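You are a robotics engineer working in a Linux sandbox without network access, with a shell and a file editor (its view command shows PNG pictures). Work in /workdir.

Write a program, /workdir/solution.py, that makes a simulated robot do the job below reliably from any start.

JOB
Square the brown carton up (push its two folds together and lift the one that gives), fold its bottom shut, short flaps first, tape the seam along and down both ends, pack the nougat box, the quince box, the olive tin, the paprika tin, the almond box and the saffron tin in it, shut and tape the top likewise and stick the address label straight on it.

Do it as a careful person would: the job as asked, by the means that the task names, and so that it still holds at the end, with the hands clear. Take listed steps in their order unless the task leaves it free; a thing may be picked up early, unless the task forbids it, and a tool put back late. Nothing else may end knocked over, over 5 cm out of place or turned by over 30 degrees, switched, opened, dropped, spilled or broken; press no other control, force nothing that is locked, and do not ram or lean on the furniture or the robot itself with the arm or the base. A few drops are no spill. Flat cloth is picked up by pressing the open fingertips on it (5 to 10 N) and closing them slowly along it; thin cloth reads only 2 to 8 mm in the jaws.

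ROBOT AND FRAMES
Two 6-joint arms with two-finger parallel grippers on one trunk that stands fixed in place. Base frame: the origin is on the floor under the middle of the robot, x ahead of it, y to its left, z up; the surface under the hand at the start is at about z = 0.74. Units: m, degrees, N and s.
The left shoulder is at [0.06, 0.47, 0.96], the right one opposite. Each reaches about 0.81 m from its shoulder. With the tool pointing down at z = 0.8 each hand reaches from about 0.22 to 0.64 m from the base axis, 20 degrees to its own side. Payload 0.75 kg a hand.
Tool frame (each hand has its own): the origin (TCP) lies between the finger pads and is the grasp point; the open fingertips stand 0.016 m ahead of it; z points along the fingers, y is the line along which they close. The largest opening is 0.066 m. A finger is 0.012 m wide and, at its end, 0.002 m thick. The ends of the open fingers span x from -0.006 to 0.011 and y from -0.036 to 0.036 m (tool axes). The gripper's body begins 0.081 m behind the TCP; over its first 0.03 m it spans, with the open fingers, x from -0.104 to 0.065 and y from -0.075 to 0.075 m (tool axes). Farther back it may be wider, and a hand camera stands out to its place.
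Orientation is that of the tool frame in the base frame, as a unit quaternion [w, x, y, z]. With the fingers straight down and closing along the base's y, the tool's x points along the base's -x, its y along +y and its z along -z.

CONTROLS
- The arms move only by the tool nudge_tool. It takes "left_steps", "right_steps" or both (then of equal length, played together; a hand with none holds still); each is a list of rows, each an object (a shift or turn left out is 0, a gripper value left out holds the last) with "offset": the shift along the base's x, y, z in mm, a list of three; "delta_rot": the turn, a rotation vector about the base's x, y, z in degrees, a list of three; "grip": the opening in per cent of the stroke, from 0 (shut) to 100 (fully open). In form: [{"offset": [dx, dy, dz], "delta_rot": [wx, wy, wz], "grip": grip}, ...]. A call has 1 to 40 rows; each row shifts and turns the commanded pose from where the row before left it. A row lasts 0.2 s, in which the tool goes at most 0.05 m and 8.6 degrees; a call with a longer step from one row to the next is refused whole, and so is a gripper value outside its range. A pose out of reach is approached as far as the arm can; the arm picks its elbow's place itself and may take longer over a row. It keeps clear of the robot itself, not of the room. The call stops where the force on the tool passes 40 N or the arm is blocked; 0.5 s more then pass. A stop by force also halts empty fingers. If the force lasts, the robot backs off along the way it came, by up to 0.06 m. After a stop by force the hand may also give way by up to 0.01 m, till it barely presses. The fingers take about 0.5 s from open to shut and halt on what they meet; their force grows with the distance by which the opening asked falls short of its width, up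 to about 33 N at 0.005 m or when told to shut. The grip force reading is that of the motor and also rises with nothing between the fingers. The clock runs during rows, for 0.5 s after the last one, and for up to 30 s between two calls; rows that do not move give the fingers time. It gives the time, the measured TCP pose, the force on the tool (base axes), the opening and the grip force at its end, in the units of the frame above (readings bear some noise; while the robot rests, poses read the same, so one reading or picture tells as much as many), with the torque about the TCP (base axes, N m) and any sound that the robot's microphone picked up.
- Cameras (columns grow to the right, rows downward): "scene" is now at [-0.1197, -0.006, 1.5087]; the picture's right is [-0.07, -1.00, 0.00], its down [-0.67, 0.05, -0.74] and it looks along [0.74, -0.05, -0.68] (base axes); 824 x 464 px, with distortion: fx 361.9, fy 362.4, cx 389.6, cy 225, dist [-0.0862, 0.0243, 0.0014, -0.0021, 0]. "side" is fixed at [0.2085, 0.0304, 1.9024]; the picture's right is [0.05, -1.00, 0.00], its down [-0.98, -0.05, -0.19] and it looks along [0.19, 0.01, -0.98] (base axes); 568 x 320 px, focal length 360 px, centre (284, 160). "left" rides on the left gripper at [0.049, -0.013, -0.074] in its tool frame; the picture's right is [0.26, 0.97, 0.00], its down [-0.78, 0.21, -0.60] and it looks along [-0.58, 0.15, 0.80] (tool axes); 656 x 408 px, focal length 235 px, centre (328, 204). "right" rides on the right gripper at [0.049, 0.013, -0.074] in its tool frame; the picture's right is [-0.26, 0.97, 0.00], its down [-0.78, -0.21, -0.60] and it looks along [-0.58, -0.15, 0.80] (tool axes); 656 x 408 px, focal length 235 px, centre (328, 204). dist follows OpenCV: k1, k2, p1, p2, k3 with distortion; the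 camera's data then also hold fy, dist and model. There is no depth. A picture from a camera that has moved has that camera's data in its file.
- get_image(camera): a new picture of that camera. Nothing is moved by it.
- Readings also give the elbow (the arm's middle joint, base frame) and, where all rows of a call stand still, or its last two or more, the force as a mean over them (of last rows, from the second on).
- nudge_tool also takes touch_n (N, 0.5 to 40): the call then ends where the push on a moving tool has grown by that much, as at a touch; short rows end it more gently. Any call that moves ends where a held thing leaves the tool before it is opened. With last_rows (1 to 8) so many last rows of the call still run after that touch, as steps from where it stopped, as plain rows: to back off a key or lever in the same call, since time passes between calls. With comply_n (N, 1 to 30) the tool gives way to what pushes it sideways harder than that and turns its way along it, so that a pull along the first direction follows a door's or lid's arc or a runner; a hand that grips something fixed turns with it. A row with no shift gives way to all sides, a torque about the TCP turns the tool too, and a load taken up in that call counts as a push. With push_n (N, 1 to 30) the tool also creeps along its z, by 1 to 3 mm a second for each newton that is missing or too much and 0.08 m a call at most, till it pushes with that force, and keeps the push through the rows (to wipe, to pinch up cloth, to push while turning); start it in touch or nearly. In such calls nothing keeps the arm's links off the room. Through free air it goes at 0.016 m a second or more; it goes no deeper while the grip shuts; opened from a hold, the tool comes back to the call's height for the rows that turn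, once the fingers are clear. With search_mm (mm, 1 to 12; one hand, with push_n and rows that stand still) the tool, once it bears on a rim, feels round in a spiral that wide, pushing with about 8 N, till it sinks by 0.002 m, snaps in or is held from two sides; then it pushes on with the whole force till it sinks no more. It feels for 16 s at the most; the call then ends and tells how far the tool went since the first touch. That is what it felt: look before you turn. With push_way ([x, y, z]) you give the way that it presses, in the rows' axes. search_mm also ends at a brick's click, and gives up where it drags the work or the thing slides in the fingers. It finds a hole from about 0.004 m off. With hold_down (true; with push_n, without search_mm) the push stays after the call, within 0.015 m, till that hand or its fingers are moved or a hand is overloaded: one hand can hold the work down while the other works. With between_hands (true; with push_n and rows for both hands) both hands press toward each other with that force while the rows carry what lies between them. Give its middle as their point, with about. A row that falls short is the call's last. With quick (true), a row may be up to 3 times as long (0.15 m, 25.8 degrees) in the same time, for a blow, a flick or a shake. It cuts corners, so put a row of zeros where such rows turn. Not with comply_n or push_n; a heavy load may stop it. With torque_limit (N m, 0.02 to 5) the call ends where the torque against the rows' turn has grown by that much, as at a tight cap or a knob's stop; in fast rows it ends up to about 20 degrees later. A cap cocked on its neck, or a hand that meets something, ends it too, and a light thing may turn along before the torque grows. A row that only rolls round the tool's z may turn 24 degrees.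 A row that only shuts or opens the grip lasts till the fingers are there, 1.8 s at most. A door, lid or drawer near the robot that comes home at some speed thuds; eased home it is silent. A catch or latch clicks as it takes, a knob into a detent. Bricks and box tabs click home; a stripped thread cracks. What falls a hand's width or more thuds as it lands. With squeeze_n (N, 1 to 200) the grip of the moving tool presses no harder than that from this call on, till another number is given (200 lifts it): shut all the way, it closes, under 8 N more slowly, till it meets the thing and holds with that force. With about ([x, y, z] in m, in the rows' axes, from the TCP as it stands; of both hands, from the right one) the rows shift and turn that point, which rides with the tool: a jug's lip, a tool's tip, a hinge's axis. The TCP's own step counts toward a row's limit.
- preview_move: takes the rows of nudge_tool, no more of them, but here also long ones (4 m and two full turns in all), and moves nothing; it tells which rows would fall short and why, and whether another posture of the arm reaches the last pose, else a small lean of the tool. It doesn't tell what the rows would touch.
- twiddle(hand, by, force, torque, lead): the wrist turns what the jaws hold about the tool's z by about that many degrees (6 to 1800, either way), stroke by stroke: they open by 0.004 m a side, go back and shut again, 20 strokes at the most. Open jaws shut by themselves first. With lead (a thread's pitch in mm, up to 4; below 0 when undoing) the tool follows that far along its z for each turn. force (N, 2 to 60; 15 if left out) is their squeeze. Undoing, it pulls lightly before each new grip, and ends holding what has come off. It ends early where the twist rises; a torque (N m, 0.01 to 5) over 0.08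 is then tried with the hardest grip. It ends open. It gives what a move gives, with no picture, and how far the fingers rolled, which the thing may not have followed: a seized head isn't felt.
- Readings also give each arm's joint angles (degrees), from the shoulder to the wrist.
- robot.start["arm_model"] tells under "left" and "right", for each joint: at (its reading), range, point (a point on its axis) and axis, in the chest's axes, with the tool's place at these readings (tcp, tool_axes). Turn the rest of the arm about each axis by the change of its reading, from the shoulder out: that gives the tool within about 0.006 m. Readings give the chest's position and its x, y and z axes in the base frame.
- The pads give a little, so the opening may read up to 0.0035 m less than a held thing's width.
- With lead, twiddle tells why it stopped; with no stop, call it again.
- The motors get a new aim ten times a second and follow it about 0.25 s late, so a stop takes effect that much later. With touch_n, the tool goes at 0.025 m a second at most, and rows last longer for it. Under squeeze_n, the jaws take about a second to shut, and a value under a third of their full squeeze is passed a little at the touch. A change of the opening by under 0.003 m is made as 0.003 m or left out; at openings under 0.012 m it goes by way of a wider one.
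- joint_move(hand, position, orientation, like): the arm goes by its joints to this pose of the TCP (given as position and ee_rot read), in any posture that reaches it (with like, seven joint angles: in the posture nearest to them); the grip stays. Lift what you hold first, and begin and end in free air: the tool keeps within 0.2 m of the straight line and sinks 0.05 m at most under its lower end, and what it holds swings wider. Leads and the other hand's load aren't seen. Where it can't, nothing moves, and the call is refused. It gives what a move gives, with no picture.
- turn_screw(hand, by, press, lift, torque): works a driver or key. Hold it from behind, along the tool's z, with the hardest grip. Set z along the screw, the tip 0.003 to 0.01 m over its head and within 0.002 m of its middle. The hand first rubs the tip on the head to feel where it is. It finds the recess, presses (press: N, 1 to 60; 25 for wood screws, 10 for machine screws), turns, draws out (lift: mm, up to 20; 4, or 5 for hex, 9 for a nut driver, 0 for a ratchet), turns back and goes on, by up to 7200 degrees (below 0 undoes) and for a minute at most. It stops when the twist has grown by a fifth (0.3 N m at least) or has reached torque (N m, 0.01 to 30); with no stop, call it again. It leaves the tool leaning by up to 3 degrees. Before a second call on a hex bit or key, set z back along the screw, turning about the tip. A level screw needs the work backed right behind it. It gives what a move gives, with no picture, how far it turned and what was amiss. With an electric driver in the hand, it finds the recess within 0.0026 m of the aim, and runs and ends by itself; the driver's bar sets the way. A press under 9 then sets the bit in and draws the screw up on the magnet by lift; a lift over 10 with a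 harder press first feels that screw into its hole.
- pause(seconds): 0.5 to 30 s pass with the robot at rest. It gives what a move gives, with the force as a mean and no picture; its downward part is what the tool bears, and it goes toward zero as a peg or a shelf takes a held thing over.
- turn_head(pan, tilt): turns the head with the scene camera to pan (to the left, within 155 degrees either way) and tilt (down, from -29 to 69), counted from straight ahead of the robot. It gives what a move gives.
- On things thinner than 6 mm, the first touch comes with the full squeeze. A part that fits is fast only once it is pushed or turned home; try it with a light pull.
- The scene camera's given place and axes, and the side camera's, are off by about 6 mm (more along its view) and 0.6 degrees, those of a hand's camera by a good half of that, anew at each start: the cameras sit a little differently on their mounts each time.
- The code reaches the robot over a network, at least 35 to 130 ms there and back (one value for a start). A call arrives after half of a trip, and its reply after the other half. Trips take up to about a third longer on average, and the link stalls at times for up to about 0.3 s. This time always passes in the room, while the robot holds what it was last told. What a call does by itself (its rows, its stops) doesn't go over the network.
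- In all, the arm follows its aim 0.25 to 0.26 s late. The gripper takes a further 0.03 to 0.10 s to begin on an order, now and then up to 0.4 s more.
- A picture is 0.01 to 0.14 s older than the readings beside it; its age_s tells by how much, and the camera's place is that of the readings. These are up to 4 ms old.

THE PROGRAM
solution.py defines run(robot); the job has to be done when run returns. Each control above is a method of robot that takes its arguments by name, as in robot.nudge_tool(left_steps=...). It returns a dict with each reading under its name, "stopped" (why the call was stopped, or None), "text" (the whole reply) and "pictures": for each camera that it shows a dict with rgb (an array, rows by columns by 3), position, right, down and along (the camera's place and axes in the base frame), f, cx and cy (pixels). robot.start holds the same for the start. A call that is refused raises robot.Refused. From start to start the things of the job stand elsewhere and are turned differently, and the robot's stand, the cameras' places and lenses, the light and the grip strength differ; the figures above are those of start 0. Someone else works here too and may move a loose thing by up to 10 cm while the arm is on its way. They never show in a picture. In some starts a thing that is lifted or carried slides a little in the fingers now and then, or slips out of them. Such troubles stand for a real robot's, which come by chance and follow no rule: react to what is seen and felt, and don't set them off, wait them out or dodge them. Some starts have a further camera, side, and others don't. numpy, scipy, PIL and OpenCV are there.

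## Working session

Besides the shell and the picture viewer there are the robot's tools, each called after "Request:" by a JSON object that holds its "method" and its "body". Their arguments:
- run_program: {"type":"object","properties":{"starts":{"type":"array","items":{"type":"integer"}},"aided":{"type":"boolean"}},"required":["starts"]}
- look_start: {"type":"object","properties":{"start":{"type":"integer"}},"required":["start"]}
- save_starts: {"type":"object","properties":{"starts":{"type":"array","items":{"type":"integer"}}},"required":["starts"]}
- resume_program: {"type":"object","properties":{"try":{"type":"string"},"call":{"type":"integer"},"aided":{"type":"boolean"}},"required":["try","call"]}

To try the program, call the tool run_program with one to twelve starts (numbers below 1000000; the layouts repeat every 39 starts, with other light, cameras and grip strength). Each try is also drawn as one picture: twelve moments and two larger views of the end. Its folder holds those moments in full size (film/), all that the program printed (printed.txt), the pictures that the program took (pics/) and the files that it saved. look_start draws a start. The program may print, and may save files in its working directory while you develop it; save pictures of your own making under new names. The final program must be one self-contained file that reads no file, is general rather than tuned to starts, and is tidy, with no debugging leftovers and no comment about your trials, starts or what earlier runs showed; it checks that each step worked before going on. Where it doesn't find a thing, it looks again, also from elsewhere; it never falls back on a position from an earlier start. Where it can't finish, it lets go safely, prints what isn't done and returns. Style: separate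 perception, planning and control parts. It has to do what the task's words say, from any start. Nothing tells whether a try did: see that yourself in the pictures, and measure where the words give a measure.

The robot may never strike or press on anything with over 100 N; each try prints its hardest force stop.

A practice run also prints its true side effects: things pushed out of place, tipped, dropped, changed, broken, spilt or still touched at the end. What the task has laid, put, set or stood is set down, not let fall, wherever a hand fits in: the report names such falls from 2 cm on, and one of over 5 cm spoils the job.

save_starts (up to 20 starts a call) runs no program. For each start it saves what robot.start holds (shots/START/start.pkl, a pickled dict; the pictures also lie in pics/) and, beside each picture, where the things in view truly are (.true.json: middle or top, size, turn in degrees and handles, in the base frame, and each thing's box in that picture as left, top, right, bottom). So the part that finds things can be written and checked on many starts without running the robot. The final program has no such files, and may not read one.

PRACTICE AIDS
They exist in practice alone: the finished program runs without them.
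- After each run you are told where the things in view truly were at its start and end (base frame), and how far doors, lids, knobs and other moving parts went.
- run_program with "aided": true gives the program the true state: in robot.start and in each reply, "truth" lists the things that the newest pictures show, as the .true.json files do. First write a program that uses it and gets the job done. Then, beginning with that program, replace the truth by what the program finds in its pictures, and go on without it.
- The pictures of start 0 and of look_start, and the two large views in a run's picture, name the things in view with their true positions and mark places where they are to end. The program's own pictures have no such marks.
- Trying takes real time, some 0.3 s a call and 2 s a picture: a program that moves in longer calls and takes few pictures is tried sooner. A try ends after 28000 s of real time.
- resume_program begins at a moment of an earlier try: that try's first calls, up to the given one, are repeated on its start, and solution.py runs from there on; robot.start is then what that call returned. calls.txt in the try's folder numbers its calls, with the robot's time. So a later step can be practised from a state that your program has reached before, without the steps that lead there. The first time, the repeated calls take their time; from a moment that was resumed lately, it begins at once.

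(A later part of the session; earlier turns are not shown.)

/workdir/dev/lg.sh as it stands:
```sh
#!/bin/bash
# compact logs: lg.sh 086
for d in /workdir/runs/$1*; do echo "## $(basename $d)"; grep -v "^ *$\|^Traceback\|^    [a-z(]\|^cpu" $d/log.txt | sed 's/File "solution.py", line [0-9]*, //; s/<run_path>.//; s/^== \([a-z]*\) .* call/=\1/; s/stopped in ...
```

Request:
{"method": "run_program", "body": {"starts": [411,404,412,413,414,415,416,417,418,419,420,421], "aided": true}}

```text
start 411: the program ran to its end; ended at 1146 s after 574 calls; force stops 0; side effects: none; picture: runs/127_start411/film.png
truly, at the start (base frame, m): brown carton middle [0.433, 0.027, 0.742], turned -82.0 degrees; nougat box middle [0.494, 0.258, 0.762], turned 168.0 degrees; brown carton inside top [0.391, 0.021, 0.813], turned -82.0 degrees; quince box middle [0.562, 0.325, 0.767], turned 168.0 degrees; olive tin middle [0.461, 0.347, 0.765], turned 168.0 degrees; paprika tin middle [0.589, 0.401, 0.77], turned 168.0 degrees; almond box middle [0.478, 0.425, 0.768], turned 168.0 degrees; saffron tin middle [0.547, 0.476, 0.762], turned 168.0 degrees; address label middle [0.419, -0.497, 0.815], turned -66.0 degrees; goods board middle [0.516, 0.356, 0.745], turned 168.0 degrees; brown carton back bottom flap middle [0.371, -0.124, 0.751], turned to 0.0 degrees (shut 90.0, open 0.0); brown carton front bottom flap middle [0.35, 0.015, 0.742], turned to 0.0 degrees (shut 90.0, open 0.0); brown carton left bottom flap middle [0.349, 0.05, 0.748], turned to 0.0 degrees (shut 90.0, open 0.0); brown carton back wall middle [0.454, -0.111, 0.751], turned to 178.0 degrees (shut 90.0, open 0.0); brown carton left wall middle [0.428, 0.062, 0.748], turned to 2.0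 degrees (shut 90.0, open 0.0); brown carton left top flap middle [0.507, 0.073, 0.748], turned to 0.0 degrees (shut 90.0, open 0.0)
truly, at the end (base frame, m): brown carton middle [0.329, 0.022, 0.79], turned 30.0 degrees; nougat box middle [0.419, -0.017, 0.759], turned 119.0 degrees; brown carton inside top [0.365, -0.04, 0.748], turned 30.0 degrees; quince box middle [0.38, -0.067, 0.76], turned 120.0 degrees; olive tin middle [0.304, -0.051, 0.762], turned 121.0 degrees; paprika tin middle [0.347, -0.007, 0.763], turned 120.0 degrees; almond box middle [0.38, -0.07, 0.795], turned 120.0 degrees; saffron tin middle [0.347, -0.005, 0.795], turned 118.0 degrees; address label middle [0.383, -0.071, 0.84], turned -61.0 degrees; label feeder middle [0.454, -0.482, 0.777], turned -66.0 degrees; green tape gun middle [0.484, -0.297, 0.769], turned 0.0 degrees; goods board middle [0.516, 0.356, 0.745], turned 168.0 degrees
truly, parts that move: brown carton back bottom flap turns from 90 (shut) to 0 (open) degrees: 0 at the start, -8.5 to 90.6 on the way, 90 at the end; brown carton front bottom flap turns from 90 (shut) to 0 (open) degrees: 0 at the start, -1.5 to 90.6 on the way, 90 at the end; brown carton left bottom flap turns from 90 (shut) to 0 (open) degrees: 0 at the start, 0 to 139.3 on the way, 89.7 at the end; brown carton back wall turns from 90 (shut) to 0 (open) degrees: 178 at the start, 45 to 178 on the way, 90.4 at the end; brown carton left wall turns from 90 (shut) to 0 (open) degrees: 2 at the start, 2 to 135 on the way, 89.6 at the end; brown carton left top flap turns from 90 (shut) to 0 (open) degrees: 0 at the start, 0 to 139.3 on the way, 92.9 at the end; brown carton back top flap turns from 90 (shut) to 0 (open) degrees: 0 at the start,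 -125.9 to 90.7 on the way, 90.6 at the end; brown carton front top flap turns from 90 (shut) to 0 (open) degrees: 0 at the start, -124.1 to 90.7 on the way, 90.5 at the end

start 404: the program ran to its end; ended at 1193 s after 588 calls; force stops 0; side effects: none; picture: runs/127_start404/film.png
truly, at the start (base frame, m): brown carton middle [0.46, 0.067, 0.742], turned -98.0 degrees; nougat box middle [0.54, 0.489, 0.762], turned -28.0 degrees; brown carton inside top [0.418, 0.073, 0.813], turned -98.0 degrees; quince box middle [0.456, 0.443, 0.767], turned -28.0 degrees; olive tin middle [0.547, 0.394, 0.765], turned -28.0 degrees; paprika tin middle [0.409, 0.378, 0.77], turned -28.0 degrees; almond box middle [0.509, 0.323, 0.768], turned -28.0 degrees; saffron tin middle [0.429, 0.294, 0.762], turned -28.0 degrees; address label middle [0.517, -0.44, 0.815], turned -121.0 degrees; brown carton back bottom flap middle [0.358, -0.06, 0.751], turned to 0.0 degrees (shut 90.0, open 0.0); brown carton front bottom flap middle [0.377, 0.078, 0.742], turned to 0.0 degrees (shut 90.0, open 0.0); brown carton left bottom flap middle [0.385, 0.112, 0.748], turned to 0.0 degrees (shut 90.0, open 0.0); brown carton back wall middle [0.441, -0.072, 0.751], turned to 178.0 degrees (shut 90.0, open 0.0); brown carton left wall middle [0.465, 0.102, 0.748], turned to 2.0 degrees (shut 90.0, open 0.0); brown carton back top flap middle [0.524, -0.083, 0.751], turned to 0.0 degrees (shut 90.0, open 0.0); brown carton front top flap middle [0.543, 0.056, 0.742], turned to 0.0 degrees (shut 90.0, open 0.0)
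truly, at the end (base frame, m): brown carton middle [0.335, 0.02, 0.79], turned 30.0 degrees; nougat box middle [0.426, -0.01, 0.759], turned -60.0 degrees; quince box middle [0.386, -0.063, 0.76], turned 120.0 degrees; olive tin middle [0.31, -0.057, 0.762], turned -60.0 degrees; paprika tin middle [0.353, -0.006, 0.763], turned -60.0 degrees; almond box middle [0.39, -0.067, 0.795], turned -60.0 degrees; address label middle [0.389, -0.073, 0.84], turned -61.0 degrees; label feeder middle [0.55, -0.46, 0.777], turned -121.0 degrees; goods board middle [0.492, 0.401, 0.745], turned -28.0 degrees; green tape gun middle [0.545, -0.253, 0.769], turned 19.0 degrees
truly, parts that move: brown carton back bottom flap turns from 90 (shut) to 0 (open) degrees: 0 at the start, -10.6 to 90.7 on the way, 90 at the end; brown carton front bottom flap turns from 90 (shut) to 0 (open) degrees: 0 at the start, -1.5 to 90.7 on the way, 90 at the end; brown carton left bottom flap turns from 90 (shut) to 0 (open) degrees: 0 at the start, 0 to 141.3 on the way, 89.7 at the end; brown carton back wall turns from 90 (shut) to 0 (open) degrees: 178 at the start, 45 to 178 on the way, 90.4 at the end; brown carton left wall turns from 90 (shut) to 0 (open) degrees: 2 at the start, 2 to 135 on the way, 89.6 at the end; brown carton back top flap turns from 90 (shut) to 0 (open) degrees: 0 at the start, -126 to 90.7 on the way, 90.6 at the end; brown carton front top flap turns from 90 (shut) to 0 (open) degrees: 0 at the start, -122.2 to 90.7 on the way, 90.6 at the end; brown carton left top flap turns from 90 (shut) to 0 (open) degrees: 0 at the start, 0 to 139.2 on the way, 93.3 at the end

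start 412: the program ran to its end; ended at 1150 s after 591 calls; force stops 0; side effects: none; picture: runs/127_start412/film.png
truly, at the start (base frame, m): nougat box middle [0.415, 0.494, 0.762], turned 47.0 degrees; brown carton inside top [0.42, 0.088, 0.813], turned -109.0 degrees; quince box middle [0.437, 0.401, 0.767], turned 47.0 degrees; olive tin middle [0.508, 0.476, 0.765], turned 47.0 degrees; paprika tin middle [0.488, 0.339, 0.77], turned 47.0 degrees; almond box middle [0.566, 0.421, 0.768], turned 47.0 degrees; saffron tin middle [0.574, 0.336, 0.762], turned 47.0 degrees; address label middle [0.437, -0.415, 0.815], turned -90.0 degrees; brown carton back bottom flap middle [0.335, -0.031, 0.751], turned to 0.0 degrees (shut 90.0, open 0.0); brown carton back wall middle [0.414, -0.058, 0.751], turned to 178.0 degrees (shut 90.0, open 0.0); brown carton front bottom flap middle [0.38, 0.102, 0.742], turned to 0.0 degrees (shut 90.0, open 0.0); brown carton left bottom flap middle [0.395, 0.134, 0.748], turned to 0.0 degrees (shut 90.0, open 0.0); brown carton back top flap middle [0.494, -0.085, 0.751], turned to 0.0 degrees (shut 90.0, open 0.0); brown carton left wall middle [0.471, 0.108, 0.748], turned to 2.0 degrees (shut 90.0, open 0.0); goods board middle [0.487, 0.425, 0.745], turned 47.0 degrees; brown carton front top flap middle [0.539, 0.048, 0.742], turned to 0.0 degrees (shut 90.0, open 0.0)
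truly, at the end (base frame, m): brown carton middle [0.336, 0.02, 0.79], turned 29.0 degrees; nougat box middle [0.426, -0.018, 0.759], turned -60.0 degrees; brown carton inside top [0.371, -0.043, 0.748], turned 29.0 degrees; quince box middle [0.387, -0.066, 0.76], turned 120.0 degrees; olive tin middle [0.314, -0.049, 0.762], turned 119.0 degrees; paprika tin middle [0.352, -0.007, 0.763], turned 119.0 degrees; almond box middle [0.386, -0.069, 0.795], turned -62.0 degrees; saffron tin middle [0.353, -0.004, 0.795], turned 119.0 degrees; address label middle [0.394, -0.075, 0.84], turned -63.0 degrees; label feeder middle [0.475, -0.415, 0.777], turned -90.0 degrees; goods board middle [0.487, 0.425, 0.745], turned 47.0 degrees; green tape gun middle [0.423, -0.268, 0.769], turned 0.0 degrees
truly, parts that move: brown carton back bottom flap turns from 90 (shut) to 0 (open) degrees: 0 at the start, -10.4 to 90.6 on the way, 90 at the end; brown carton back wall turns from 90 (shut) to 0 (open) degrees: 178 at the start, 45 to 178 on the way, 90.6 at the end; brown carton front bottom flap turns from 90 (shut) to 0 (open) degrees: 0 at the start, -1.5 to 90.5 on the way, 90 at the end; brown carton left bottom flap turns from 90 (shut) to 0 (open) degrees: 0 at the start, 0 to 140.1 on the way, 89.7 at the end; brown carton back top flap turns from 90 (shut) to 0 (open) degrees: 0 at the start, -127.3 to 90.8 on the way, 90.6 at the end; brown carton left wall turns from 90 (shut) to 0 (open) degrees: 2 at the start, 2 to 135 on the way, 89.4 at the end; brown carton front top flap turns from 90 (shut) to 0 (open) degrees: 0 at the start, -125.7 to 90.7 on the way, 90.6 at the end; brown carton left top flap turns from 90 (shut) to 0 (open) degrees: 0 at the start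, 0 to 138.9 on the way, 93.4 at the end

start 413: the program ran to its end; ended at 1170 s after 578 calls; force stops 0; side effects: none; picture: runs/127_start413/film.png
truly, at the start (base frame, m): brown carton middle [0.396, 0.054, 0.742], turned -116.0 degrees; nougat box middle [0.409, 0.339, 0.762], turned 89.0 degrees; brown carton inside top [0.358, 0.073, 0.813], turned -116.0 degrees; quince box middle [0.487, 0.286, 0.767], turned 89.0 degrees; olive tin middle [0.49, 0.39, 0.765], turned 89.0 degrees; paprika tin middle [0.567, 0.274, 0.77], turned 89.0 degrees; almond box middle [0.57, 0.388, 0.768], turned 89.0 degrees; saffron tin middle [0.632, 0.329, 0.762], turned 89.0 degrees; address label middle [0.487, -0.42, 0.815], turned -86.0 degrees; brown carton back bottom flap middle [0.259, -0.034, 0.751], turned to 0.0 degrees (shut 90.0, open 0.0); brown carton back wall middle [0.334, -0.071, 0.751], turned to 178.0 degrees (shut 90.0, open 0.0); brown carton front bottom flap middle [0.321, 0.091, 0.742], turned to 0.0 degrees (shut 90.0, open 0.0); brown carton left bottom flap middle [0.34, 0.121, 0.748], turned to 0.0 degrees (shut 90.0, open 0.0); brown carton left wall middle [0.411, 0.086, 0.748], turned to 2.0 degrees (shut 90.0, open 0.0); brown carton back top flap middle [0.41, -0.108, 0.751], turned to 0.0 degrees (shut 90.0, open 0.0); brown carton front top flap middle [0.471, 0.017, 0.742], turned to 0.0 degrees (shut 90.0, open 0.0)
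truly, at the end (base frame, m): brown carton middle [0.331, 0.019, 0.79], turned 28.0 degrees; nougat box middle [0.419, -0.02, 0.759], turned 118.0 degrees; quince box middle [0.379, -0.073, 0.76], turned -62.0 degrees; olive tin middle [0.304, -0.052, 0.762], turned -59.0 degrees; paprika tin middle [0.347, -0.009, 0.763], turned 115.0 degrees; almond box middle [0.379, -0.068, 0.795], turned 118.0 degrees; saffron tin middle [0.345, -0.007, 0.795], turned 118.0 degrees; address label middle [0.385, -0.077, 0.84], turned -62.0 degrees; label feeder middle [0.525, -0.417, 0.777], turned -86.0 degrees; green tape gun middle [0.427, -0.256, 0.769], turned -2.0 degrees; goods board middle [0.509, 0.337, 0.745], turned 89.0 degrees
truly, parts that move: brown carton back bottom flap turns from 90 (shut) to 0 (open) degrees: 0 at the start, -9.7 to 90.8 on the way, 90 at the end; brown carton back wall turns from 90 (shut) to 0 (open) degrees: 178 at the start, 45 to 178 on the way, 90.2 at the end; brown carton front bottom flap turns from 90 (shut) to 0 (open) degrees: 0 at the start, -1.4 to 90.8 on the way, 90 at the end; brown carton left bottom flap turns from 90 (shut) to 0 (open) degrees: 0 at the start, 0 to 138.7 on the way, 89.7 at the end; brown carton left wall turns from 90 (shut) to 0 (open) degrees: 2 at the start, 2 to 135 on the way, 89.8 at the end; brown carton back top flap turns from 90 (shut) to 0 (open) degrees: 0 at the start, -124.8 to 90.7 on the way, 90.6 at the end; brown carton front top flap turns from 90 (shut) to 0 (open) degrees: 0 at the start, -124.2 to 90.7 on the way, 90.6 at the end; brown carton left top flap turns from 90 (shut) to 0 (open) degrees: 0 at the start, 0 to 138.5 on the way, 93.3 at the end

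start 414: the program ran to its end; ended at 1250 s after 667 calls; force stops 0; side effects: none; picture: runs/127_start414/film.png
truly, at the start (base frame, m): brown carton middle [0.459, 0.018, 0.742], turned -105.0 degrees; nougat box middle [0.472, 0.355, 0.762], turned 107.0 degrees; brown carton inside top [0.419, 0.029, 0.813], turned -105.0 degrees; quince box middle [0.564, 0.328, 0.767], turned 107.0 degrees; olive tin middle [0.533, 0.428, 0.765], turned 107.0 degrees; paprika tin middle [0.643, 0.342, 0.77], turned 107.0 degrees; almond box middle [0.61, 0.451, 0.768], turned 107.0 degrees; saffron tin middle [0.688, 0.416, 0.762], turned 107.0 degrees; address label middle [0.52, -0.506, 0.815], turned -77.0 degrees; brown carton back bottom flap middle [0.342, -0.095, 0.751], turned to 0.0 degrees (shut 90.0, open 0.0); brown carton back wall middle [0.423, -0.117, 0.751], turned to 178.0 degrees (shut 90.0, open 0.0); brown carton front bottom flap middle [0.379, 0.04, 0.742], turned to 0.0 degrees (shut 90.0, open 0.0); brown carton left bottom flap middle [0.392, 0.073, 0.748], turned to 0.0 degrees (shut 90.0, open 0.0); brown carton back top flap middle [0.504, -0.139, 0.751], turned to 0.0 degrees (shut 90.0, open 0.0); brown carton left wall middle [0.469, 0.052, 0.748], turned to 2.0 degrees (shut 90.0, open 0.0); goods board middle [0.568, 0.384, 0.745], turned 107.0 degrees
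truly, at the end (base frame, m): brown carton middle [0.334, 0.016, 0.79], turned 30.0 degrees; nougat box middle [0.422, -0.022, 0.759], turned 118.0 degrees; quince box middle [0.384, -0.072, 0.76], turned 120.0 degrees; olive tin middle [0.307, -0.051, 0.762], turned -63.0 degrees; paprika tin middle [0.351, -0.012, 0.763], turned 119.0 degrees; almond box middle [0.386, -0.072, 0.795], turned 121.0 degrees; saffron tin middle [0.345, -0.011, 0.795], turned 120.0 degrees; address label middle [0.387, -0.078, 0.841], turned -60.0 degrees; label feeder middle [0.557, -0.497, 0.777], turned -77.0 degrees; green tape gun middle [0.505, -0.316, 0.769], turned 5.0 degrees; goods board middle [0.568, 0.384, 0.745], turned 107.0 degrees
truly, parts that move: brown carton back bottom flap turns from 90 (shut) to 0 (open) degrees: 0 at the start, -8.5 to 90.6 on the way, 90 at the end; brown carton back wall turns from 90 (shut) to 0 (open) degrees: 178 at the start, 45 to 178 on the way, 90.2 at the end; brown carton front bottom flap turns from 90 (shut) to 0 (open) degrees: 0 at the start, -2.8 to 90.6 on the way, 90 at the end; brown carton left bottom flap turns from 90 (shut) to 0 (open) degrees: 0 at the start, 0 to 141.3 on the way, 89.7 at the end; brown carton back top flap turns from 90 (shut) to 0 (open) degrees: 0 at the start, -126 to 90.6 on the way, 90.4 at the end; brown carton left wall turns from 90 (shut) to 0 (open) degrees: 2 at the start, 2 to 135 on the way, 89.8 at the end; brown carton front top flap turns from 90 (shut) to 0 (open) degrees: 0 at the start, -121.1 to 90.6 on the way, 90.4 at the end; brown carton left top flap turns from 90 (shut) to 0 (open) degrees: 0 at the start, 0 to 139.3 on the way, 91.4 at the end

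start 415: the program ran to its end; ended at 1124 s after 545 calls; force stops 0; side effects: none; picture: runs/127_start415/film.png
truly, at the start (base frame, m): brown carton middle [0.436, 0.08, 0.742], turned -72.0 degrees; nougat box middle [0.423, 0.276, 0.762], turned 176.0 degrees; brown carton inside top [0.396, 0.067, 0.813], turned -72.0 degrees; quince box middle [0.48, 0.353, 0.767], turned 176.0 degrees; olive tin middle [0.376, 0.359, 0.765], turned 176.0 degrees; paprika tin middle [0.494, 0.432, 0.77], turned 176.0 degrees; almond box middle [0.381, 0.439, 0.768], turned 176.0 degrees; saffron tin middle [0.441, 0.499, 0.762], turned 176.0 degrees; address label middle [0.406, -0.44, 0.815], turned -113.0 degrees; brown carton front bottom flap middle [0.356, 0.054, 0.742], turned to 0.0 degrees (shut 90.0, open 0.0); brown carton left bottom flap middle [0.349, 0.089, 0.748], turned to 0.0 degrees (shut 90.0, open 0.0); brown carton back bottom flap middle [0.399, -0.079, 0.751], turned to 0.0 degrees (shut 90.0, open 0.0); brown carton left wall middle [0.426, 0.113, 0.748], turned to 2.0 degrees (shut 90.0, open 0.0); brown carton back wall middle [0.478, -0.054, 0.751], turned to 178.0 degrees (shut 90.0, open 0.0); brown carton left top flap middle [0.502, 0.137, 0.748], turned to 0.0 degrees (shut 90.0, open 0.0); brown carton front top flap middle [0.516, 0.105, 0.742], turned to 0.0 degrees (shut 90.0, open 0.0)
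truly, at the end (base frame, m): brown carton middle [0.333, 0.02, 0.79], turned 29.0 degrees; brown carton inside top [0.367, -0.043, 0.748], turned 29.0 degrees; quince box middle [0.383, -0.071, 0.76], turned 118.0 degrees; olive tin middle [0.305, -0.048, 0.762], turned -61.0 degrees; paprika tin middle [0.355, -0.009, 0.763], turned 119.0 degrees; almond box middle [0.38, -0.066, 0.795], turned -65.0 degrees; saffron tin middle [0.348, -0.01, 0.795], turned 115.0 degrees; address label middle [0.388, -0.067, 0.84], turned -62.0 degrees; label feeder middle [0.441, -0.455, 0.777], turned -113.0 degrees; goods board middle [0.429, 0.376, 0.745], turned 176.0 degrees; green tape gun middle [0.441, -0.249, 0.769], turned 6.0 degrees
truly, parts that move: brown carton front bottom flap turns from 90 (shut) to 0 (open) degrees: 0 at the start, -1.6 to 90.6 on the way, 90 at the end; brown carton left bottom flap turns from 90 (shut) to 0 (open) degrees: 0 at the start, 0 to 141.4 on the way, 89.7 at the end; brown carton back bottom flap turns from 90 (shut) to 0 (open) degrees: 0 at the start, -10.3 to 90.8 on the way, 90 at the end; brown carton left wall turns from 90 (shut) to 0 (open) degrees: 2 at the start, 2 to 135 on the way, 89.3 at the end; brown carton back wall turns from 90 (shut) to 0 (open) degrees: 178 at the start, 45 to 178 on the way, 90.7 at the end; brown carton left top flap turns from 90 (shut) to 0 (open) degrees: 0 at the start, 0 to 139.8 on the way, 91.5 at the end; brown carton front top flap turns from 90 (shut) to 0 (open) degrees: 0 at the start, -122.3 to 90.6 on the way, 90.4 at the end; brown carton back top flap turns from 90 (shut) to 0 (open) degrees: 0 at the start, -130 to 90.6 on the way, 90.5 at the end

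start 416: the program ran to its end; ended at 1105 s after 569 calls; force stops 0; side effects: none; picture: runs/127_start416/film.png
truly, at the start (base frame, m): brown carton middle [0.415, -0.015, 0.742], turned -118.0 degrees; nougat box middle [0.374, 0.409, 0.762], turned 22.0 degrees; brown carton inside top [0.377, 0.005, 0.813], turned -118.0 degrees; quince box middle [0.355, 0.315, 0.767], turned 22.0 degrees; olive tin middle [0.452, 0.353, 0.765], turned 22.0 degrees; paprika tin middle [0.375, 0.237, 0.77], turned 22.0 degrees; almond box middle [0.481, 0.279, 0.768], turned 22.0 degrees; saffron tin middle [0.452, 0.198, 0.762], turned 22.0 degrees; address label middle [0.451, -0.516, 0.815], turned -111.0 degrees; brown carton back wall middle [0.349, -0.138, 0.751], turned to 178.0 degrees (shut 90.0, open 0.0); brown carton back bottom flap middle [0.275, -0.098, 0.751], turned to 0.0 degrees (shut 90.0, open 0.0); brown carton front bottom flap middle [0.341, 0.025, 0.742], turned to 0.0 degrees (shut 90.0, open 0.0); brown carton left wall middle [0.431, 0.016, 0.748], turned to 2.0 degrees (shut 90.0, open 0.0); brown carton left bottom flap middle [0.361, 0.054, 0.748], turned to 0.0 degrees (shut 90.0, open 0.0); brown carton back top flap middle [0.423, -0.177, 0.751], turned to 0.0 degrees (shut 90.0, open 0.0); brown carton front top flap middle [0.489, -0.054, 0.742], turned to 0.0 degrees (shut 90.0, open 0.0)
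truly, at the end (base frame, m): brown carton middle [0.336, 0.019, 0.79], turned 29.0 degrees; nougat box middle [0.425, -0.02, 0.759], turned 118.0 degrees; brown carton inside top [0.371, -0.044, 0.748], turned 29.0 degrees; quince box middle [0.389, -0.071, 0.76], turned -61.0 degrees; olive tin middle [0.309, -0.049, 0.762], turned 119.0 degrees; paprika tin middle [0.352, -0.006, 0.763], turned 119.0 degrees; almond box middle [0.387, -0.067, 0.795], turned 119.0 degrees; saffron tin middle [0.351, -0.005, 0.795], turned 119.0 degrees; address label middle [0.395, -0.074, 0.841], turned -61.0 degrees; label feeder middle [0.486, -0.53, 0.777], turned -111.0 degrees; green tape gun middle [0.435, -0.35, 0.769], turned -10.0 degrees; goods board middle [0.411, 0.316, 0.745], turned 22.0 degrees
truly, parts that move: brown carton back wall turns from 90 (shut) to 0 (open) degrees: 178 at the start, 45 to 178 on the way, 90.3 at the end; brown carton back bottom flap turns from 90 (shut) to 0 (open) degrees: 0 at the start, -10.2 to 90.5 on the way, 90 at the end; brown carton front bottom flap turns from 90 (shut) to 0 (open) degrees: 0 at the start, -1.4 to 90.5 on the way, 90 at the end; brown carton left wall turns from 90 (shut) to 0 (open) degrees: 2 at the start, 2 to 135 on the way, 89.7 at the end; brown carton left bottom flap turns from 90 (shut) to 0 (open) degrees: 0 at the start, 0 to 140 on the way, 89.7 at the end; brown carton back top flap turns from 90 (shut) to 0 (open) degrees: 0 at the start, -126.3 to 90.9 on the way, 90.3 at the end; brown carton front top flap turns from 90 (shut) to 0 (open) degrees: 0 at the start, -125 to 90.9 on the way, 90.3 at the end; brown carton left top flap turns from 90 (shut) to 0 (open) degrees: 0 at the start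, 0 to 139.2 on the way, 90 at the end

start 417: the program ran to its end; ended at 1106 s after 554 calls; force stops 0; side effects: none; picture: runs/127_start417/film.png
truly, at the start (base frame, m): nougat box middle [0.587, 0.325, 0.762], turned -128.0 degrees; brown carton inside top [0.412, 0.089, 0.813], turned -116.0 degrees; quince box middle [0.556, 0.415, 0.767], turned -128.0 degrees; olive tin middle [0.492, 0.334, 0.765], turned -128.0 degrees; paprika tin middle [0.499, 0.473, 0.77], turned -128.0 degrees; almond box middle [0.429, 0.383, 0.768], turned -128.0 degrees; saffron tin middle [0.414, 0.467, 0.762], turned -128.0 degrees; address label middle [0.504, -0.504, 0.815], turned -96.0 degrees; brown carton back bottom flap middle [0.313, -0.019, 0.751], turned to 0.0 degrees (shut 90.0, open 0.0); brown carton back wall middle [0.389, -0.055, 0.751], turned to 178.0 degrees (shut 90.0, open 0.0); brown carton front bottom flap middle [0.374, 0.107, 0.742], turned to 0.0 degrees (shut 90.0, open 0.0); brown carton left bottom flap middle [0.393, 0.137, 0.748], turned to 0.0 degrees (shut 90.0, open 0.0); brown carton back top flap middle [0.464, -0.092, 0.751], turned to 0.0 degrees (shut 90.0, open 0.0); brown carton left wall middle [0.465, 0.102, 0.748], turned to 2.0 degrees (shut 90.0, open 0.0); goods board middle [0.508, 0.387, 0.745], turned -128.0 degrees; brown carton front top flap middle [0.525, 0.034, 0.742], turned to 0.0 degrees (shut 90.0, open 0.0)
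truly, at the end (base frame, m): brown carton middle [0.332, 0.016, 0.79], turned 28.0 degrees; nougat box middle [0.418, -0.022, 0.759], turned -63.0 degrees; quince box middle [0.38, -0.072, 0.76], turned -62.0 degrees; olive tin middle [0.307, -0.052, 0.762], turned 119.0 degrees; paprika tin middle [0.351, -0.01, 0.763], turned -63.0 degrees; almond box middle [0.382, -0.072, 0.795], turned -61.0 degrees; saffron tin middle [0.346, -0.009, 0.795], turned -65.0 degrees; address label middle [0.383, -0.077, 0.84], turned -63.0 degrees; label feeder middle [0.541, -0.508, 0.777], turned -96.0 degrees; goods board middle [0.508, 0.387, 0.745], turned -128.0 degrees; green tape gun middle [0.462, -0.31, 0.769], turned 13.0 degrees
truly, parts that move: brown carton back bottom flap turns from 90 (shut) to 0 (open) degrees: 0 at the start, -10.3 to 90.6 on the way, 90 at the end; brown carton back wall turns from 90 (shut) to 0 (open) degrees: 178 at the start, 45 to 178 on the way, 90.4 at the end; brown carton front bottom flap turns from 90 (shut) to 0 (open) degrees: 0 at the start, -1.4 to 90.6 on the way, 90 at the end; brown carton left bottom flap turns from 90 (shut) to 0 (open) degrees: 0 at the start, 0 to 140.5 on the way, 89.7 at the end; brown carton back top flap turns from 90 (shut) to 0 (open) degrees: 0 at the start, -125.8 to 90.6 on the way, 90.5 at the end; brown carton left wall turns from 90 (shut) to 0 (open) degrees: 2 at the start, 2 to 135 on the way, 89.6 at the end; brown carton front top flap turns from 90 (shut) to 0 (open) degrees: 0 at the start, -120.3 to 90.6 on the way, 90.5 at the end; brown carton left top flap turns from 90 (shut) to 0 (open) degrees: 0 at the start, 0 to 138.9 on the way, 92.2 at the end

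start 418: the program ran to its end; ended at 1013 s after 509 calls; force stops 0; side effects: none; picture: runs/127_start418/film.png
truly, at the start (base frame, m): brown carton middle [0.454, 0.006, 0.742], turned -97.0 degrees; nougat box middle [0.536, 0.252, 0.762], turned -131.0 degrees; brown carton inside top [0.412, 0.011, 0.813], turned -97.0 degrees; quince box middle [0.51, 0.343, 0.767], turned -131.0 degrees; olive tin middle [0.442, 0.265, 0.765], turned -131.0 degrees; paprika tin middle [0.455, 0.403, 0.77], turned -131.0 degrees; almond box middle [0.381, 0.317, 0.768], turned -131.0 degrees; saffron tin middle [0.37, 0.402, 0.762], turned -131.0 degrees; address label middle [0.519, -0.492, 0.815], turned -79.0 degrees; brown carton back bottom flap middle [0.354, -0.123, 0.751], turned to 0.0 degrees (shut 90.0, open 0.0); brown carton front bottom flap middle [0.37, 0.016, 0.742], turned to 0.0 degrees (shut 90.0, open 0.0); brown carton left bottom flap middle [0.378, 0.051, 0.748], turned to 0.0 degrees (shut 90.0, open 0.0); brown carton back wall middle [0.437, -0.132, 0.751], turned to 178.0 degrees (shut 90.0, open 0.0); brown carton left wall middle [0.458, 0.041, 0.748], turned to 2.0 degrees (shut 90.0, open 0.0); brown carton back top flap middle [0.521, -0.142, 0.751], turned to 0.0 degrees (shut 90.0, open 0.0); brown carton front top flap middle [0.537, -0.003, 0.742], turned to 0.0 degrees (shut 90.0, open 0.0)
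truly, at the end (base frame, m): brown carton middle [0.334, 0.015, 0.79], turned 29.0 degrees; nougat box middle [0.426, -0.02, 0.759], turned 117.0 degrees; quince box middle [0.384, -0.072, 0.76], turned 117.0 degrees; olive tin middle [0.308, -0.053, 0.762], turned -60.0 degrees; paprika tin middle [0.351, -0.011, 0.763], turned -62.0 degrees; almond box middle [0.383, -0.073, 0.795], turned 118.0 degrees; saffron tin middle [0.349, -0.009, 0.795], turned -62.0 degrees; address label middle [0.387, -0.079, 0.84], turned -62.0 degrees; label feeder middle [0.556, -0.484, 0.777], turned -79.0 degrees; green tape gun middle [0.455, -0.316, 0.769], turned 7.0 degrees; goods board middle [0.46, 0.317, 0.745], turned -131.0 degrees
truly, parts that move: brown carton back bottom flap turns from 90 (shut) to 0 (open) degrees: 0 at the start, -10.2 to 90.7 on the way, 90 at the end; brown carton front bottom flap turns from 90 (shut) to 0 (open) degrees: 0 at the start, -2.3 to 90.7 on the way, 90 at the end; brown carton left bottom flap turns from 90 (shut) to 0 (open) degrees: 0 at the start, 0 to 140 on the way, 89.7 at the end; brown carton back wall turns from 90 (shut) to 0 (open) degrees: 178 at the start, 45 to 178 on the way, 90.5 at the end; brown carton left wall turns from 90 (shut) to 0 (open) degrees: 2 at the start, 2 to 135 on the way, 89.5 at the end; brown carton back top flap turns from 90 (shut) to 0 (open) degrees: 0 at the start, -123.6 to 90.7 on the way, 90.5 at the end; brown carton front top flap turns from 90 (shut) to 0 (open) degrees: 0 at the start, -124.7 to 90.7 on the way, 90.5 at the end; brown carton left top flap turns from 90 (shut) to 0 (open) degrees: 0 at the start, 0 to 139 on the way, 92.8 at the end

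start 419: the program ran to its end; ended at 1197 s after 596 calls; force stops 0; side effects: none; picture: runs/127_start419/film.png
truly, at the start (base frame, m): nougat box middle [0.623, 0.414, 0.762], turned -105.0 degrees; brown carton inside top [0.391, 0.166, 0.813], turned -120.0 degrees; quince box middle [0.559, 0.485, 0.767], turned -105.0 degrees; olive tin middle [0.532, 0.384, 0.765], turned -105.0 degrees; paprika tin middle [0.484, 0.515, 0.77], turned -105.0 degrees; almond box middle [0.455, 0.405, 0.768], turned -105.0 degrees; saffron tin middle [0.407, 0.476, 0.762], turned -105.0 degrees; address label middle [0.448, -0.465, 0.815], turned -58.0 degrees; brown carton back bottom flap middle [0.285, 0.065, 0.751], turned to 0.0 degrees (shut 90.0, open 0.0); brown carton back wall middle [0.358, 0.023, 0.751], turned to 178.0 degrees (shut 90.0, open 0.0); brown carton back top flap middle [0.431, -0.018, 0.751], turned to 0.0 degrees (shut 90.0, open 0.0); brown carton front bottom flap middle [0.354, 0.186, 0.742], turned to 0.0 degrees (shut 90.0, open 0.0); brown carton left bottom flap middle [0.375, 0.215, 0.748], turned to 0.0 degrees (shut 90.0, open 0.0); brown carton left wall middle [0.445, 0.175, 0.748], turned to 2.0 degrees (shut 90.0, open 0.0); brown carton front top flap middle [0.5, 0.103, 0.742], turned to 0.0 degrees (shut 90.0, open 0.0); brown carton left top flap middle [0.514, 0.136, 0.748], turned to 0.0 degrees (shut 90.0, open 0.0)
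truly, at the end (base frame, m): brown carton middle [0.343, 0.015, 0.79], turned 28.0 degrees; nougat box middle [0.438, -0.026, 0.759], turned 119.0 degrees; quince box middle [0.395, -0.075, 0.76], turned 118.0 degrees; olive tin middle [0.317, -0.056, 0.762], turned -64.0 degrees; paprika tin middle [0.359, -0.012, 0.763], turned -62.0 degrees; almond box middle [0.393, -0.073, 0.795], turned -61.0 degrees; saffron tin middle [0.362, -0.01, 0.795], turned 118.0 degrees; address label middle [0.399, -0.079, 0.841], turned -62.0 degrees; label feeder middle [0.481, -0.445, 0.777], turned -57.0 degrees; goods board middle [0.526, 0.44, 0.745], turned -105.0 degrees; green tape gun middle [0.432, -0.272, 0.769], turned -5.0 degrees
truly, parts that move: brown carton back bottom flap turns from 90 (shut) to 0 (open) degrees: 0 at the start, -10.6 to 90.6 on the way, 90 at the end; brown carton back wall turns from 90 (shut) to 0 (open) degrees: 178 at the start, 45 to 178 on the way, 90 at the end; brown carton back top flap turns from 90 (shut) to 0 (open) degrees: 0 at the start, -125.6 to 90.6 on the way, 90.5 at the end; brown carton front bottom flap turns from 90 (shut) to 0 (open) degrees: 0 at the start, -1.3 to 90.6 on the way, 90 at the end; brown carton left bottom flap turns from 90 (shut) to 0 (open) degrees: 0 at the start, 0 to 144.4 on the way, 89.7 at the end; brown carton left wall turns from 90 (shut) to 0 (open) degrees: 2 at the start, 2 to 135 on the way, 90 at the end; brown carton front top flap turns from 90 (shut) to 0 (open) degrees: 0 at the start, -124.3 to 90.6 on the way, 90.5 at the end; brown carton left top flap turns from 90 (shut) to 0 (open) degrees: 0 at the start, 0 to 139.4 on the way, 92.8 at the end

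start 420: the program ran to its end; ended at 1231 s after 605 calls; force stops 0; side effects: none; picture: runs/127_start420/film.png
truly, at the start (base frame, m): brown carton middle [0.424, 0.042, 0.742], turned -87.0 degrees; nougat box middle [0.422, 0.376, 0.762], turned 100.0 degrees; brown carton inside top [0.382, 0.04, 0.813], turned -87.0 degrees; quince box middle [0.51, 0.339, 0.767], turned 100.0 degrees; olive tin middle [0.491, 0.442, 0.765], turned 100.0 degrees; paprika tin middle [0.591, 0.344, 0.77], turned 100.0 degrees; almond box middle [0.57, 0.456, 0.768], turned 100.0 degrees; saffron tin middle [0.643, 0.411, 0.762], turned 100.0 degrees; address label middle [0.529, -0.506, 0.815], turned -99.0 degrees; goods board middle [0.52, 0.394, 0.745], turned 100.0 degrees; brown carton front bottom flap middle [0.34, 0.038, 0.742], turned to 0.0 degrees (shut 90.0, open 0.0); brown carton back bottom flap middle [0.347, -0.102, 0.751], turned to 0.0 degrees (shut 90.0, open 0.0); brown carton left bottom flap middle [0.342, 0.073, 0.748], turned to 0.0 degrees (shut 90.0, open 0.0); brown carton back wall middle [0.431, -0.098, 0.751], turned to 178.0 degrees (shut 90.0, open 0.0); brown carton left wall middle [0.422, 0.077, 0.748], turned to 2.0 degrees (shut 90.0, open 0.0); brown carton left top flap middle [0.502, 0.081, 0.748], turned to 0.0 degrees (shut 90.0, open 0.0)
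truly, at the end (base frame, m): brown carton middle [0.331, 0.017, 0.79], turned 29.0 degrees; nougat box middle [0.42, -0.021, 0.759], turned 118.0 degrees; brown carton inside top [0.365, -0.046, 0.748], turned 29.0 degrees; quince box middle [0.38, -0.072, 0.76], turned 119.0 degrees; olive tin middle [0.304, -0.053, 0.762], turned 118.0 degrees; paprika tin middle [0.347, -0.007, 0.763], turned -61.0 degrees; almond box middle [0.382, -0.074, 0.795], turned 118.0 degrees; saffron tin middle [0.344, -0.007, 0.795], turned 117.0 degrees; address label middle [0.386, -0.075, 0.84], turned -62.0 degrees; label feeder middle [0.567, -0.512, 0.777], turned -99.0 degrees; goods board middle [0.52, 0.394, 0.745], turned 100.0 degrees; green tape gun middle [0.498, -0.309, 0.769], turned 3.0 degrees
truly, parts that move: brown carton front bottom flap turns from 90 (shut) to 0 (open) degrees: 0 at the start, -1.7 to 90.7 on the way, 90 at the end; brown carton back bottom flap turns from 90 (shut) to 0 (open) degrees: 0 at the start, -9 to 90.7 on the way, 90 at the end; brown carton left bottom flap turns from 90 (shut) to 0 (open) degrees: 0 at the start, 0 to 138.8 on the way, 89.7 at the end; brown carton back wall turns from 90 (shut) to 0 (open) degrees: 178 at the start, 45 to 178 on the way, 90.4 at the end; brown carton left wall turns from 90 (shut) to 0 (open) degrees: 2 at the start, 2 to 135 on the way, 89.6 at the end; brown carton left top flap turns from 90 (shut) to 0 (open) degrees: 0 at the start, 0 to 138.9 on the way, 94.6 at the end; brown carton front top flap turns from 90 (shut) to 0 (open) degrees: 0 at the start, -121 to 90.8 on the way, 90.7 at the end; brown carton back top flap turns from 90 (shut) to 0 (open) degrees: 0 at the start, -130.9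 to 90.9 on the way, 90.7 at the end

start 421: the program ran to its end; ended at 1208 s after 600 calls; force stops 0; side effects: none; picture: runs/127_start421/film.png
truly, at the start (base frame, m): brown carton middle [0.349, 0.05, 0.742], turned -96.0 degrees; nougat box middle [0.519, 0.29, 0.762], turned -114.0 degrees; brown carton inside top [0.307, 0.055, 0.813], turned -96.0 degrees; quince box middle [0.467, 0.37, 0.767], turned -114.0 degrees; olive tin middle [0.425, 0.274, 0.765], turned -114.0 degrees; paprika tin middle [0.398, 0.411, 0.77], turned -114.0 degrees; almond box middle [0.352, 0.306, 0.768], turned -114.0 degrees; saffron tin middle [0.316, 0.384, 0.762], turned -114.0 degrees; address label middle [0.436, -0.511, 0.815], turned -53.0 degrees; brown carton back wall middle [0.333, -0.089, 0.751], turned to 178.0 degrees (shut 90.0, open 0.0); goods board middle [0.428, 0.33, 0.745], turned -114.0 degrees; brown carton back top flap middle [0.417, -0.098, 0.751], turned to 0.0 degrees (shut 90.0, open 0.0); brown carton back bottom flap middle [0.25, -0.08, 0.751], turned to 0.0 degrees (shut 90.0, open 0.0); brown carton front top flap middle [0.432, 0.041, 0.742], turned to 0.0 degrees (shut 90.0, open 0.0); brown carton left wall middle [0.352, 0.085, 0.748], turned to 2.0 degrees (shut 90.0, open 0.0); brown carton front bottom flap middle [0.265, 0.059, 0.742], turned to 0.0 degrees (shut 90.0, open 0.0)
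truly, at the end (base frame, m): brown carton middle [0.339, 0.02, 0.79], turned 29.0 degrees; nougat box middle [0.429, -0.015, 0.759], turned -61.0 degrees; quince box middle [0.39, -0.066, 0.76], turned -60.0 degrees; olive tin middle [0.313, -0.049, 0.762], turned 121.0 degrees; paprika tin middle [0.354, -0.007, 0.763], turned 120.0 degrees; almond box middle [0.39, -0.07, 0.795], turned -61.0 degrees; saffron tin middle [0.352, -0.007, 0.795], turned 118.0 degrees; address label middle [0.391, -0.072, 0.84], turned -61.0 degrees; label feeder middle [0.466, -0.489, 0.777], turned -53.0 degrees; goods board middle [0.428, 0.33, 0.745], turned -114.0 degrees; green tape gun middle [0.451, -0.281, 0.769], turned -4.0 degrees
truly, parts that move: brown carton back wall turns from 90 (shut) to 0 (open) degrees: 178 at the start, 45 to 178 on the way, 90.1 at the end; brown carton back top flap turns from 90 (shut) to 0 (open) degrees: 0 at the start, -130.4 to 90.9 on the way, 90.7 at the end; brown carton back bottom flap turns from 90 (shut) to 0 (open) degrees: 0 at the start, -10.3 to 90.6 on the way, 90 at the end; brown carton front top flap turns from 90 (shut) to 0 (open) degrees: 0 at the start, -121.4 to 90.9 on the way, 90.7 at the end; brown carton left wall turns from 90 (shut) to 0 (open) degrees: 2 at the start, 2 to 135 on the way, 89.9 at the end; brown carton front bottom flap turns from 90 (shut) to 0 (open) degrees: 0 at the start, -3 to 90.6 on the way, 90 at the end; brown carton left top flap turns from 90 (shut) to 0 (open) degrees: 0 at the start, 0 to 139.4 on the way, 95.2 at the end; brown carton left bottom flap turns from 90 (shut) to 0 (open) degrees: 0 at the start, 0 to 140.1 on the way, 89.7 at the end
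```

```bash
cd /workdir; dev/lg.sh 127 190 | sed 's/ t[0-9]* *=/ =/g; s/  */ /g' | grep -v "abreast\|span True\|POP \|^flat" | sed 's/=\([a-z][a-z][a-z][a-z]\)[a-z]* /=\1 /g; s/ t[0-9]* $//' | tr '\n' '|' | sed 's/## /\n/g'
```

```text
127_start404|=find 0|=squa 48|=stan 79 =fold 88|=tapi 164| far 14:3.0 18:4.1 w21.7| taped True 235 s 171 310 r 552 l 632 345|=turn 235 =pack 266| !310 t630 send 2 (left hand): the held thing left the tool; the commanded p [0.6, 0.2, 1.0] [1.5, -0.2, 0.6]| quince box 313 !!VISION [13, 1, 0] -27 tilt 0| dropped 317 quince box True [66, 46, 34] [466, 416, 767] true ([466, 417, 767], 0)|=fold 407|=tapi 487| far 14:4.2 17:3.9 18:3.7 w21.7| taped True 555 s 123 354 r 558 l 643 406|=stic 555 =putt 588 == end call 588|
127_start411|=find 0|=squa 46|=stan 76 =fold 85|=tapi 177| far 14:3.9 18:3.6 18:3.0 w21.8| taped True 239 s 247 371 r 547 l 570 365|=turn 239 =pack 267 =fold 389|=tapi 470| far 14:3.7 18:3.9 w21.8| taped True 537 s 175 226 r 549 l 551 327|=stic 537| address label 539 !!VISION [-8, 1, 1] -1 tilt 0| address label 541 !!VISION [-8, 0, 2] -1 tilt 0|=putt 574 == end call 574|
127_start412|=find 0|=squa 46|=stan 77 =fold 86|=tapi 180| far 14:3.7 18:5.0 w21.7| taped True 249 s 279 222 r 500 l 558 275|=turn 249 =pack 283 =fold 400|=tapi 481| far 14:4.7 w21.7| taped True 546 s 227 268 r 492 l 525 244|=stic 546| address label 552 !!VISION [-8, 0, 0] 0 tilt 0|=putt 591 == end call 591|
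127_start413|=find 0|=squa 45|=stan 76 =fold 85|=tapi 161| far 14:4.1 17:4.9 w21.8| taped True 232 s 246 353 r 602 l 609 244|=turn 232|=pack 263| paprika tin 338 !!VISION [2, -3, 0] 18 tilt 0| paprika tin 341 !!VISION [7, 0, 0] 17 tilt 0| dropped 345 paprika tin True [50, 36, 40] [514, 303, 770] true ([512, 304, 770], 0)| !369 t761 send 11 (left hand): the held thing left the tool; the commanded [0.4, 0.4, -2.2] [-0.4, -0.8, 0.0]| dropped 376 almond box True [60, 40, 36] [548, 277, 768] true ([547, 276, 768], 0)|=fold 409|=tapi 468| far 14:3.2 18:4.1 w21.8| taped True 538 s 180 349 r 602 l 586 208|=stic 538 =putt 578 == end call 578|
127_start414|=find 0|=squa 46|=stan 93 =fold 102|=tapi 163| far 14:4.2 17:3.9 18:3.3 w22.0| taped True 237 s 166 318 r 610 l 599 285|=turn 237 =pack 268| nougat box 292 !!VISION [-49, 15, 0] -3 tilt 0| dropped 296 nougat box True [100, 42, 24] [499, 343, 762] true ([501, 343, 762], 0)|=fold 406|=tapi 467| far 14:3.5 18:4.0 w22.0| taped False 533 s 123 328 r 599 l 614 11| tape 534 up [372, -43] y29 c92.7 [90, 89, 90, 90] !!VISION up [368, -43] y29 c92.7 [90, 71, 90, 85]| line_up 537 up [371, -43] y29 c90.2 [93, 91, 93, 90] !!VISION up [367, -44] y29 c93.3 [90, 71, 90, 85]| far 14:3.9 18:4.2 18:3.6 w22.0| taped True 623 s 120 318 r 606 l 597 341|=stic 623 =putt 667 == end call 667|
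127_start415|=find 0|=squa 46|=stan 84 =fold 93|=tapi 153| far 14:3.5 18:5.0 w21.7| taped True 223 s 293 252 r 570 l 617 450|=turn 223|=pack 254 =fold 382|=tapi 442| far 14:2.5 18:4.1 w21.7| taped True 507 s 228 190 r 564 l 594 373|=stic 507 =putt 545 == end call 545|
127_start416|=find 0|=squa 46|=stan 77 =fold 86|=tapi 130| gun 153 al -133 sd -1 up -41 p 74 roll -0 yaw 2 | true al -133 sd -7 up -47 p 75 roll -0 yaw 1 shift [0, 1, -4] turn [ 0. 0. -1.] w21.7 | far 14:4.3 16:4.8 w21.7| gun 166 al 34 sd 4 up 15 p 56 roll -1 yaw 0 | true al 33 sd -4 up 12 p 57 roll 0 yaw -1 shift [0, 0, -4] turn [-0. 0. 1.] w21.7 | gun 170 al 121 sd -10 up -29 p 36 roll -0 yaw -1 | true al 128 sd -8 up -25 p 37 roll 1 yaw -1 shift [0, 1, -4] turn [-0. 1. 0.] w21.7 | gun 172 al 127 sd -1 up -21 p 35 roll 0 yaw -0 | true al 135 sd 1 up -19 p 37 roll 1 yaw -0 shift [-1, 0, -4] turn [-0. 0. -0.] w21.7 | taped True 206 s 300 268 r 595 l 557 245|=turn 206 =pack 237 =fold 355|=tapi 437| !446 t908 send 6 (right hand): the held thing left the tool; the commanded [-1.2, 3.8, 3.9] [0.0, 0.2, 0.3]| far 14:2.6 18:4.6 w21.7| taped True 528 s 252 273 r 597 l 556 250|=stic 528 =putt 569 == end call 569|
127_start417|=find 0|=squa 46|=stan 77 =fold 86|=tapi 144| far 14:3.8 18:4.1 18:4.0 w21.7| taped True 218 s 233 108 r 547 l 643 412|=turn 218 =pack 249| nougat box 267 !!VISION [-7, 1, 0] 1 tilt 0| nougat box 270 !!VISION [-11, 1, 0] 1 tilt 0| quince box 284 !!VISION [-9, 2, 0] 1 tilt 0| quince box 286 !!VISION [-9, 2, 0] 1 tilt 0| olive tin 299 !!VISION [-8, -1, 0] 1 tilt 0| paprika tin 317 !!VISION [-11, -1, 0] 2 tilt 0| paprika tin 321 !!VISION [-10, 0, 0] 1 tilt 0| almond box 334 !!VISION [-8, -1, 0] 1 tilt 0| almond box 336 !!VISION [-8, -1, 0] 1 tilt 0| saffron tin 350 !!VISION [-10, -1, 0] 1 tilt 0|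 saffron tin 354 !!VISION [-11, -1, 0] 1 tilt 0|=fold 367|=tapi 447| far 14:4.5 w21.7| taped True 511 s 174 166 r 533 l 621 360|=stic 511 =putt 554 == end call 554|
127_start418|=find 0|=squa 45| lying 76 ly [403, -39] y-101 c92.0 !!VISION ly [403, -34] y-100 c86.9 |=stan 76 =fold 85|=tapi 131| far 14:4.1 17:4.9 w21.6| taped True 199 s 259 113 r 611 l 510 397|=turn 199 =pack 230 =fold 345|=tapi 408| far 14:4.1 17:4.9 w21.6| taped True 471 s 205 191 r 549 l 499 371|=stic 471 =putt 509 == end call 509|
127_start419|=find 0|=squa 46|=stan 77| which 86 on [400, 7] y-97 c80.9 [-1, -2, 0, -1] d [1, 1] 0.8 0.8|=fold 86|=tapi 176| gun 194 al -129 sd 6 up 38 p 63 roll -2 yaw 4 | true al -131 sd 1 up 31 p 63 roll -1 yaw 2 shift [-1, 0, 1] turn [ 1. 1. -1.] w21.6 | gun 196 al -133 sd 3 up 30 p 62 roll -0 yaw 2 | true al -136 sd -4 up 24 p 62 roll 1 yaw -0 shift [-1, 0, 2] turn [ 0. 1. -1.] w21.6 | gun 198 al -138 sd 1 up -38 p 72 roll 0 yaw 3 | true al -136 sd -3 up -45 p 73 roll 0 yaw 1 shift [-1, 0, 1] turn [ 1. 1. -1.] w21.6 | far 14:5.0 w21.6| gun 214 al 117 sd -7 up -22 p 34 roll 1 yaw -2 | true al 126 sd -2 up -18 p 35 roll 2 yaw -1 shift [-1, 0, -2] turn [1. 1. 1.] w21.6 | gun 216 al 127 sd 1 up -18 p 35 roll 1 yaw -1 | true al 138 sd 7 up -12 p 36 roll 2 yaw 0 shift [-2, 1, -3] turn [0. 1. 1.] w21.6 | taped True 247 s 298 218 r 530 l 521 192|=turn 247 =pack 278| !374 t747 send 1 (left hand): the held thing left the tool; the commanded p [0.3, 0.3, -1.4] [-0.7, -0.5, 0.3]| dropped 381 almond box True [60, 40, 36] [444, 412, 768] true ([447, 411, 768], 0)|=fold 411|=tapi 492| gun 505 al -131 sd 5 up 35 p 63 roll -1 yaw 4 | true al -132 sd -2 up 29 p 63 roll -0 yaw 3 shift [1, 0, 2] turn [ 0. -0. -1.] w21.6 | gun 507 al -135 sd 0 up 29 p 62 roll 0 yaw 2 | true al -138 sd -5 up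 24 p 62 roll 1 yaw -1 shift [1, 0, 2] turn [-0. 0. -1.] w21.6 | gun 509 al -137 sd -1 up -40 p 73 roll 0 yaw 1 | true al -137 sd -7 up -47 p 74 roll 1 yaw -2 shift [1, 1, 2] turn [-2. 0. -1.] w21.6 | far 14:3.3 18:4.8 w22.0| gun 515 al -49 sd 0 up 12 p 65 roll -0 yaw -0 | true al -60 sd -5 up 11 p 62 roll 1 yaw -3 shift [2, 0, 0] turn [0. 1. 4.] w22.7 | gun 522 al 35 sd 1 up 11 p 56 roll -0 yaw 0 | true al 23 sd -2 up 12 p 53 roll 0 yaw -1 shift [2, 0, -1] turn [2. 1. 5.] w22.3 | gun 524 al 72 sd -5 up 12 p 41 roll -1 yaw -1 | true al 80 sd -2 up 12 p 41 roll 0 yaw -1 shift [1, -1, -1] turn [2. 1. 5.] w22.3 | taped True 558 s 245 238 r 529 l 506 190|=stic 558 =putt 596 == end call 596|
127_start420|=find 0|=squa 46|=stan 77 =fold 86|=tapi 176| far 14:3.7 18:4.3 w22.0| taped True 247 s 252 130 r 496 l 574 366|=turn 247 =pack 275| paprika tin 346 !!VISION [-1, 2, 0] 15 tilt 0| paprika tin 349 !!VISION [9, 5, 0] 2 tilt 0| dropped 353 paprika tin True [50, 36, 40] [555, 382, 770] true ([557, 381, 770], 0)|=fold 406|=tapi 487| far 14:4.2 17:3.3 18:4.1 w21.8| taped True 559 s 183 119 r 432 l 543 207|=stic 559 =putt 605 == end call 605|
127_start421|=find 0|=squa 45|=stan 76 =fold 85|=tapi 213| far 14:3.6 18:4.6 w21.8| taped True 280 s 285 397 r 599 l 590 295|=turn 280 =pack 311 =fold 431|=tapi 495| far 14:4.4 16:4.5 w21.8| taped True 565 s 239 307 r 605 l 578 184|=stic 565 =putt 600 == end call 600|
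```

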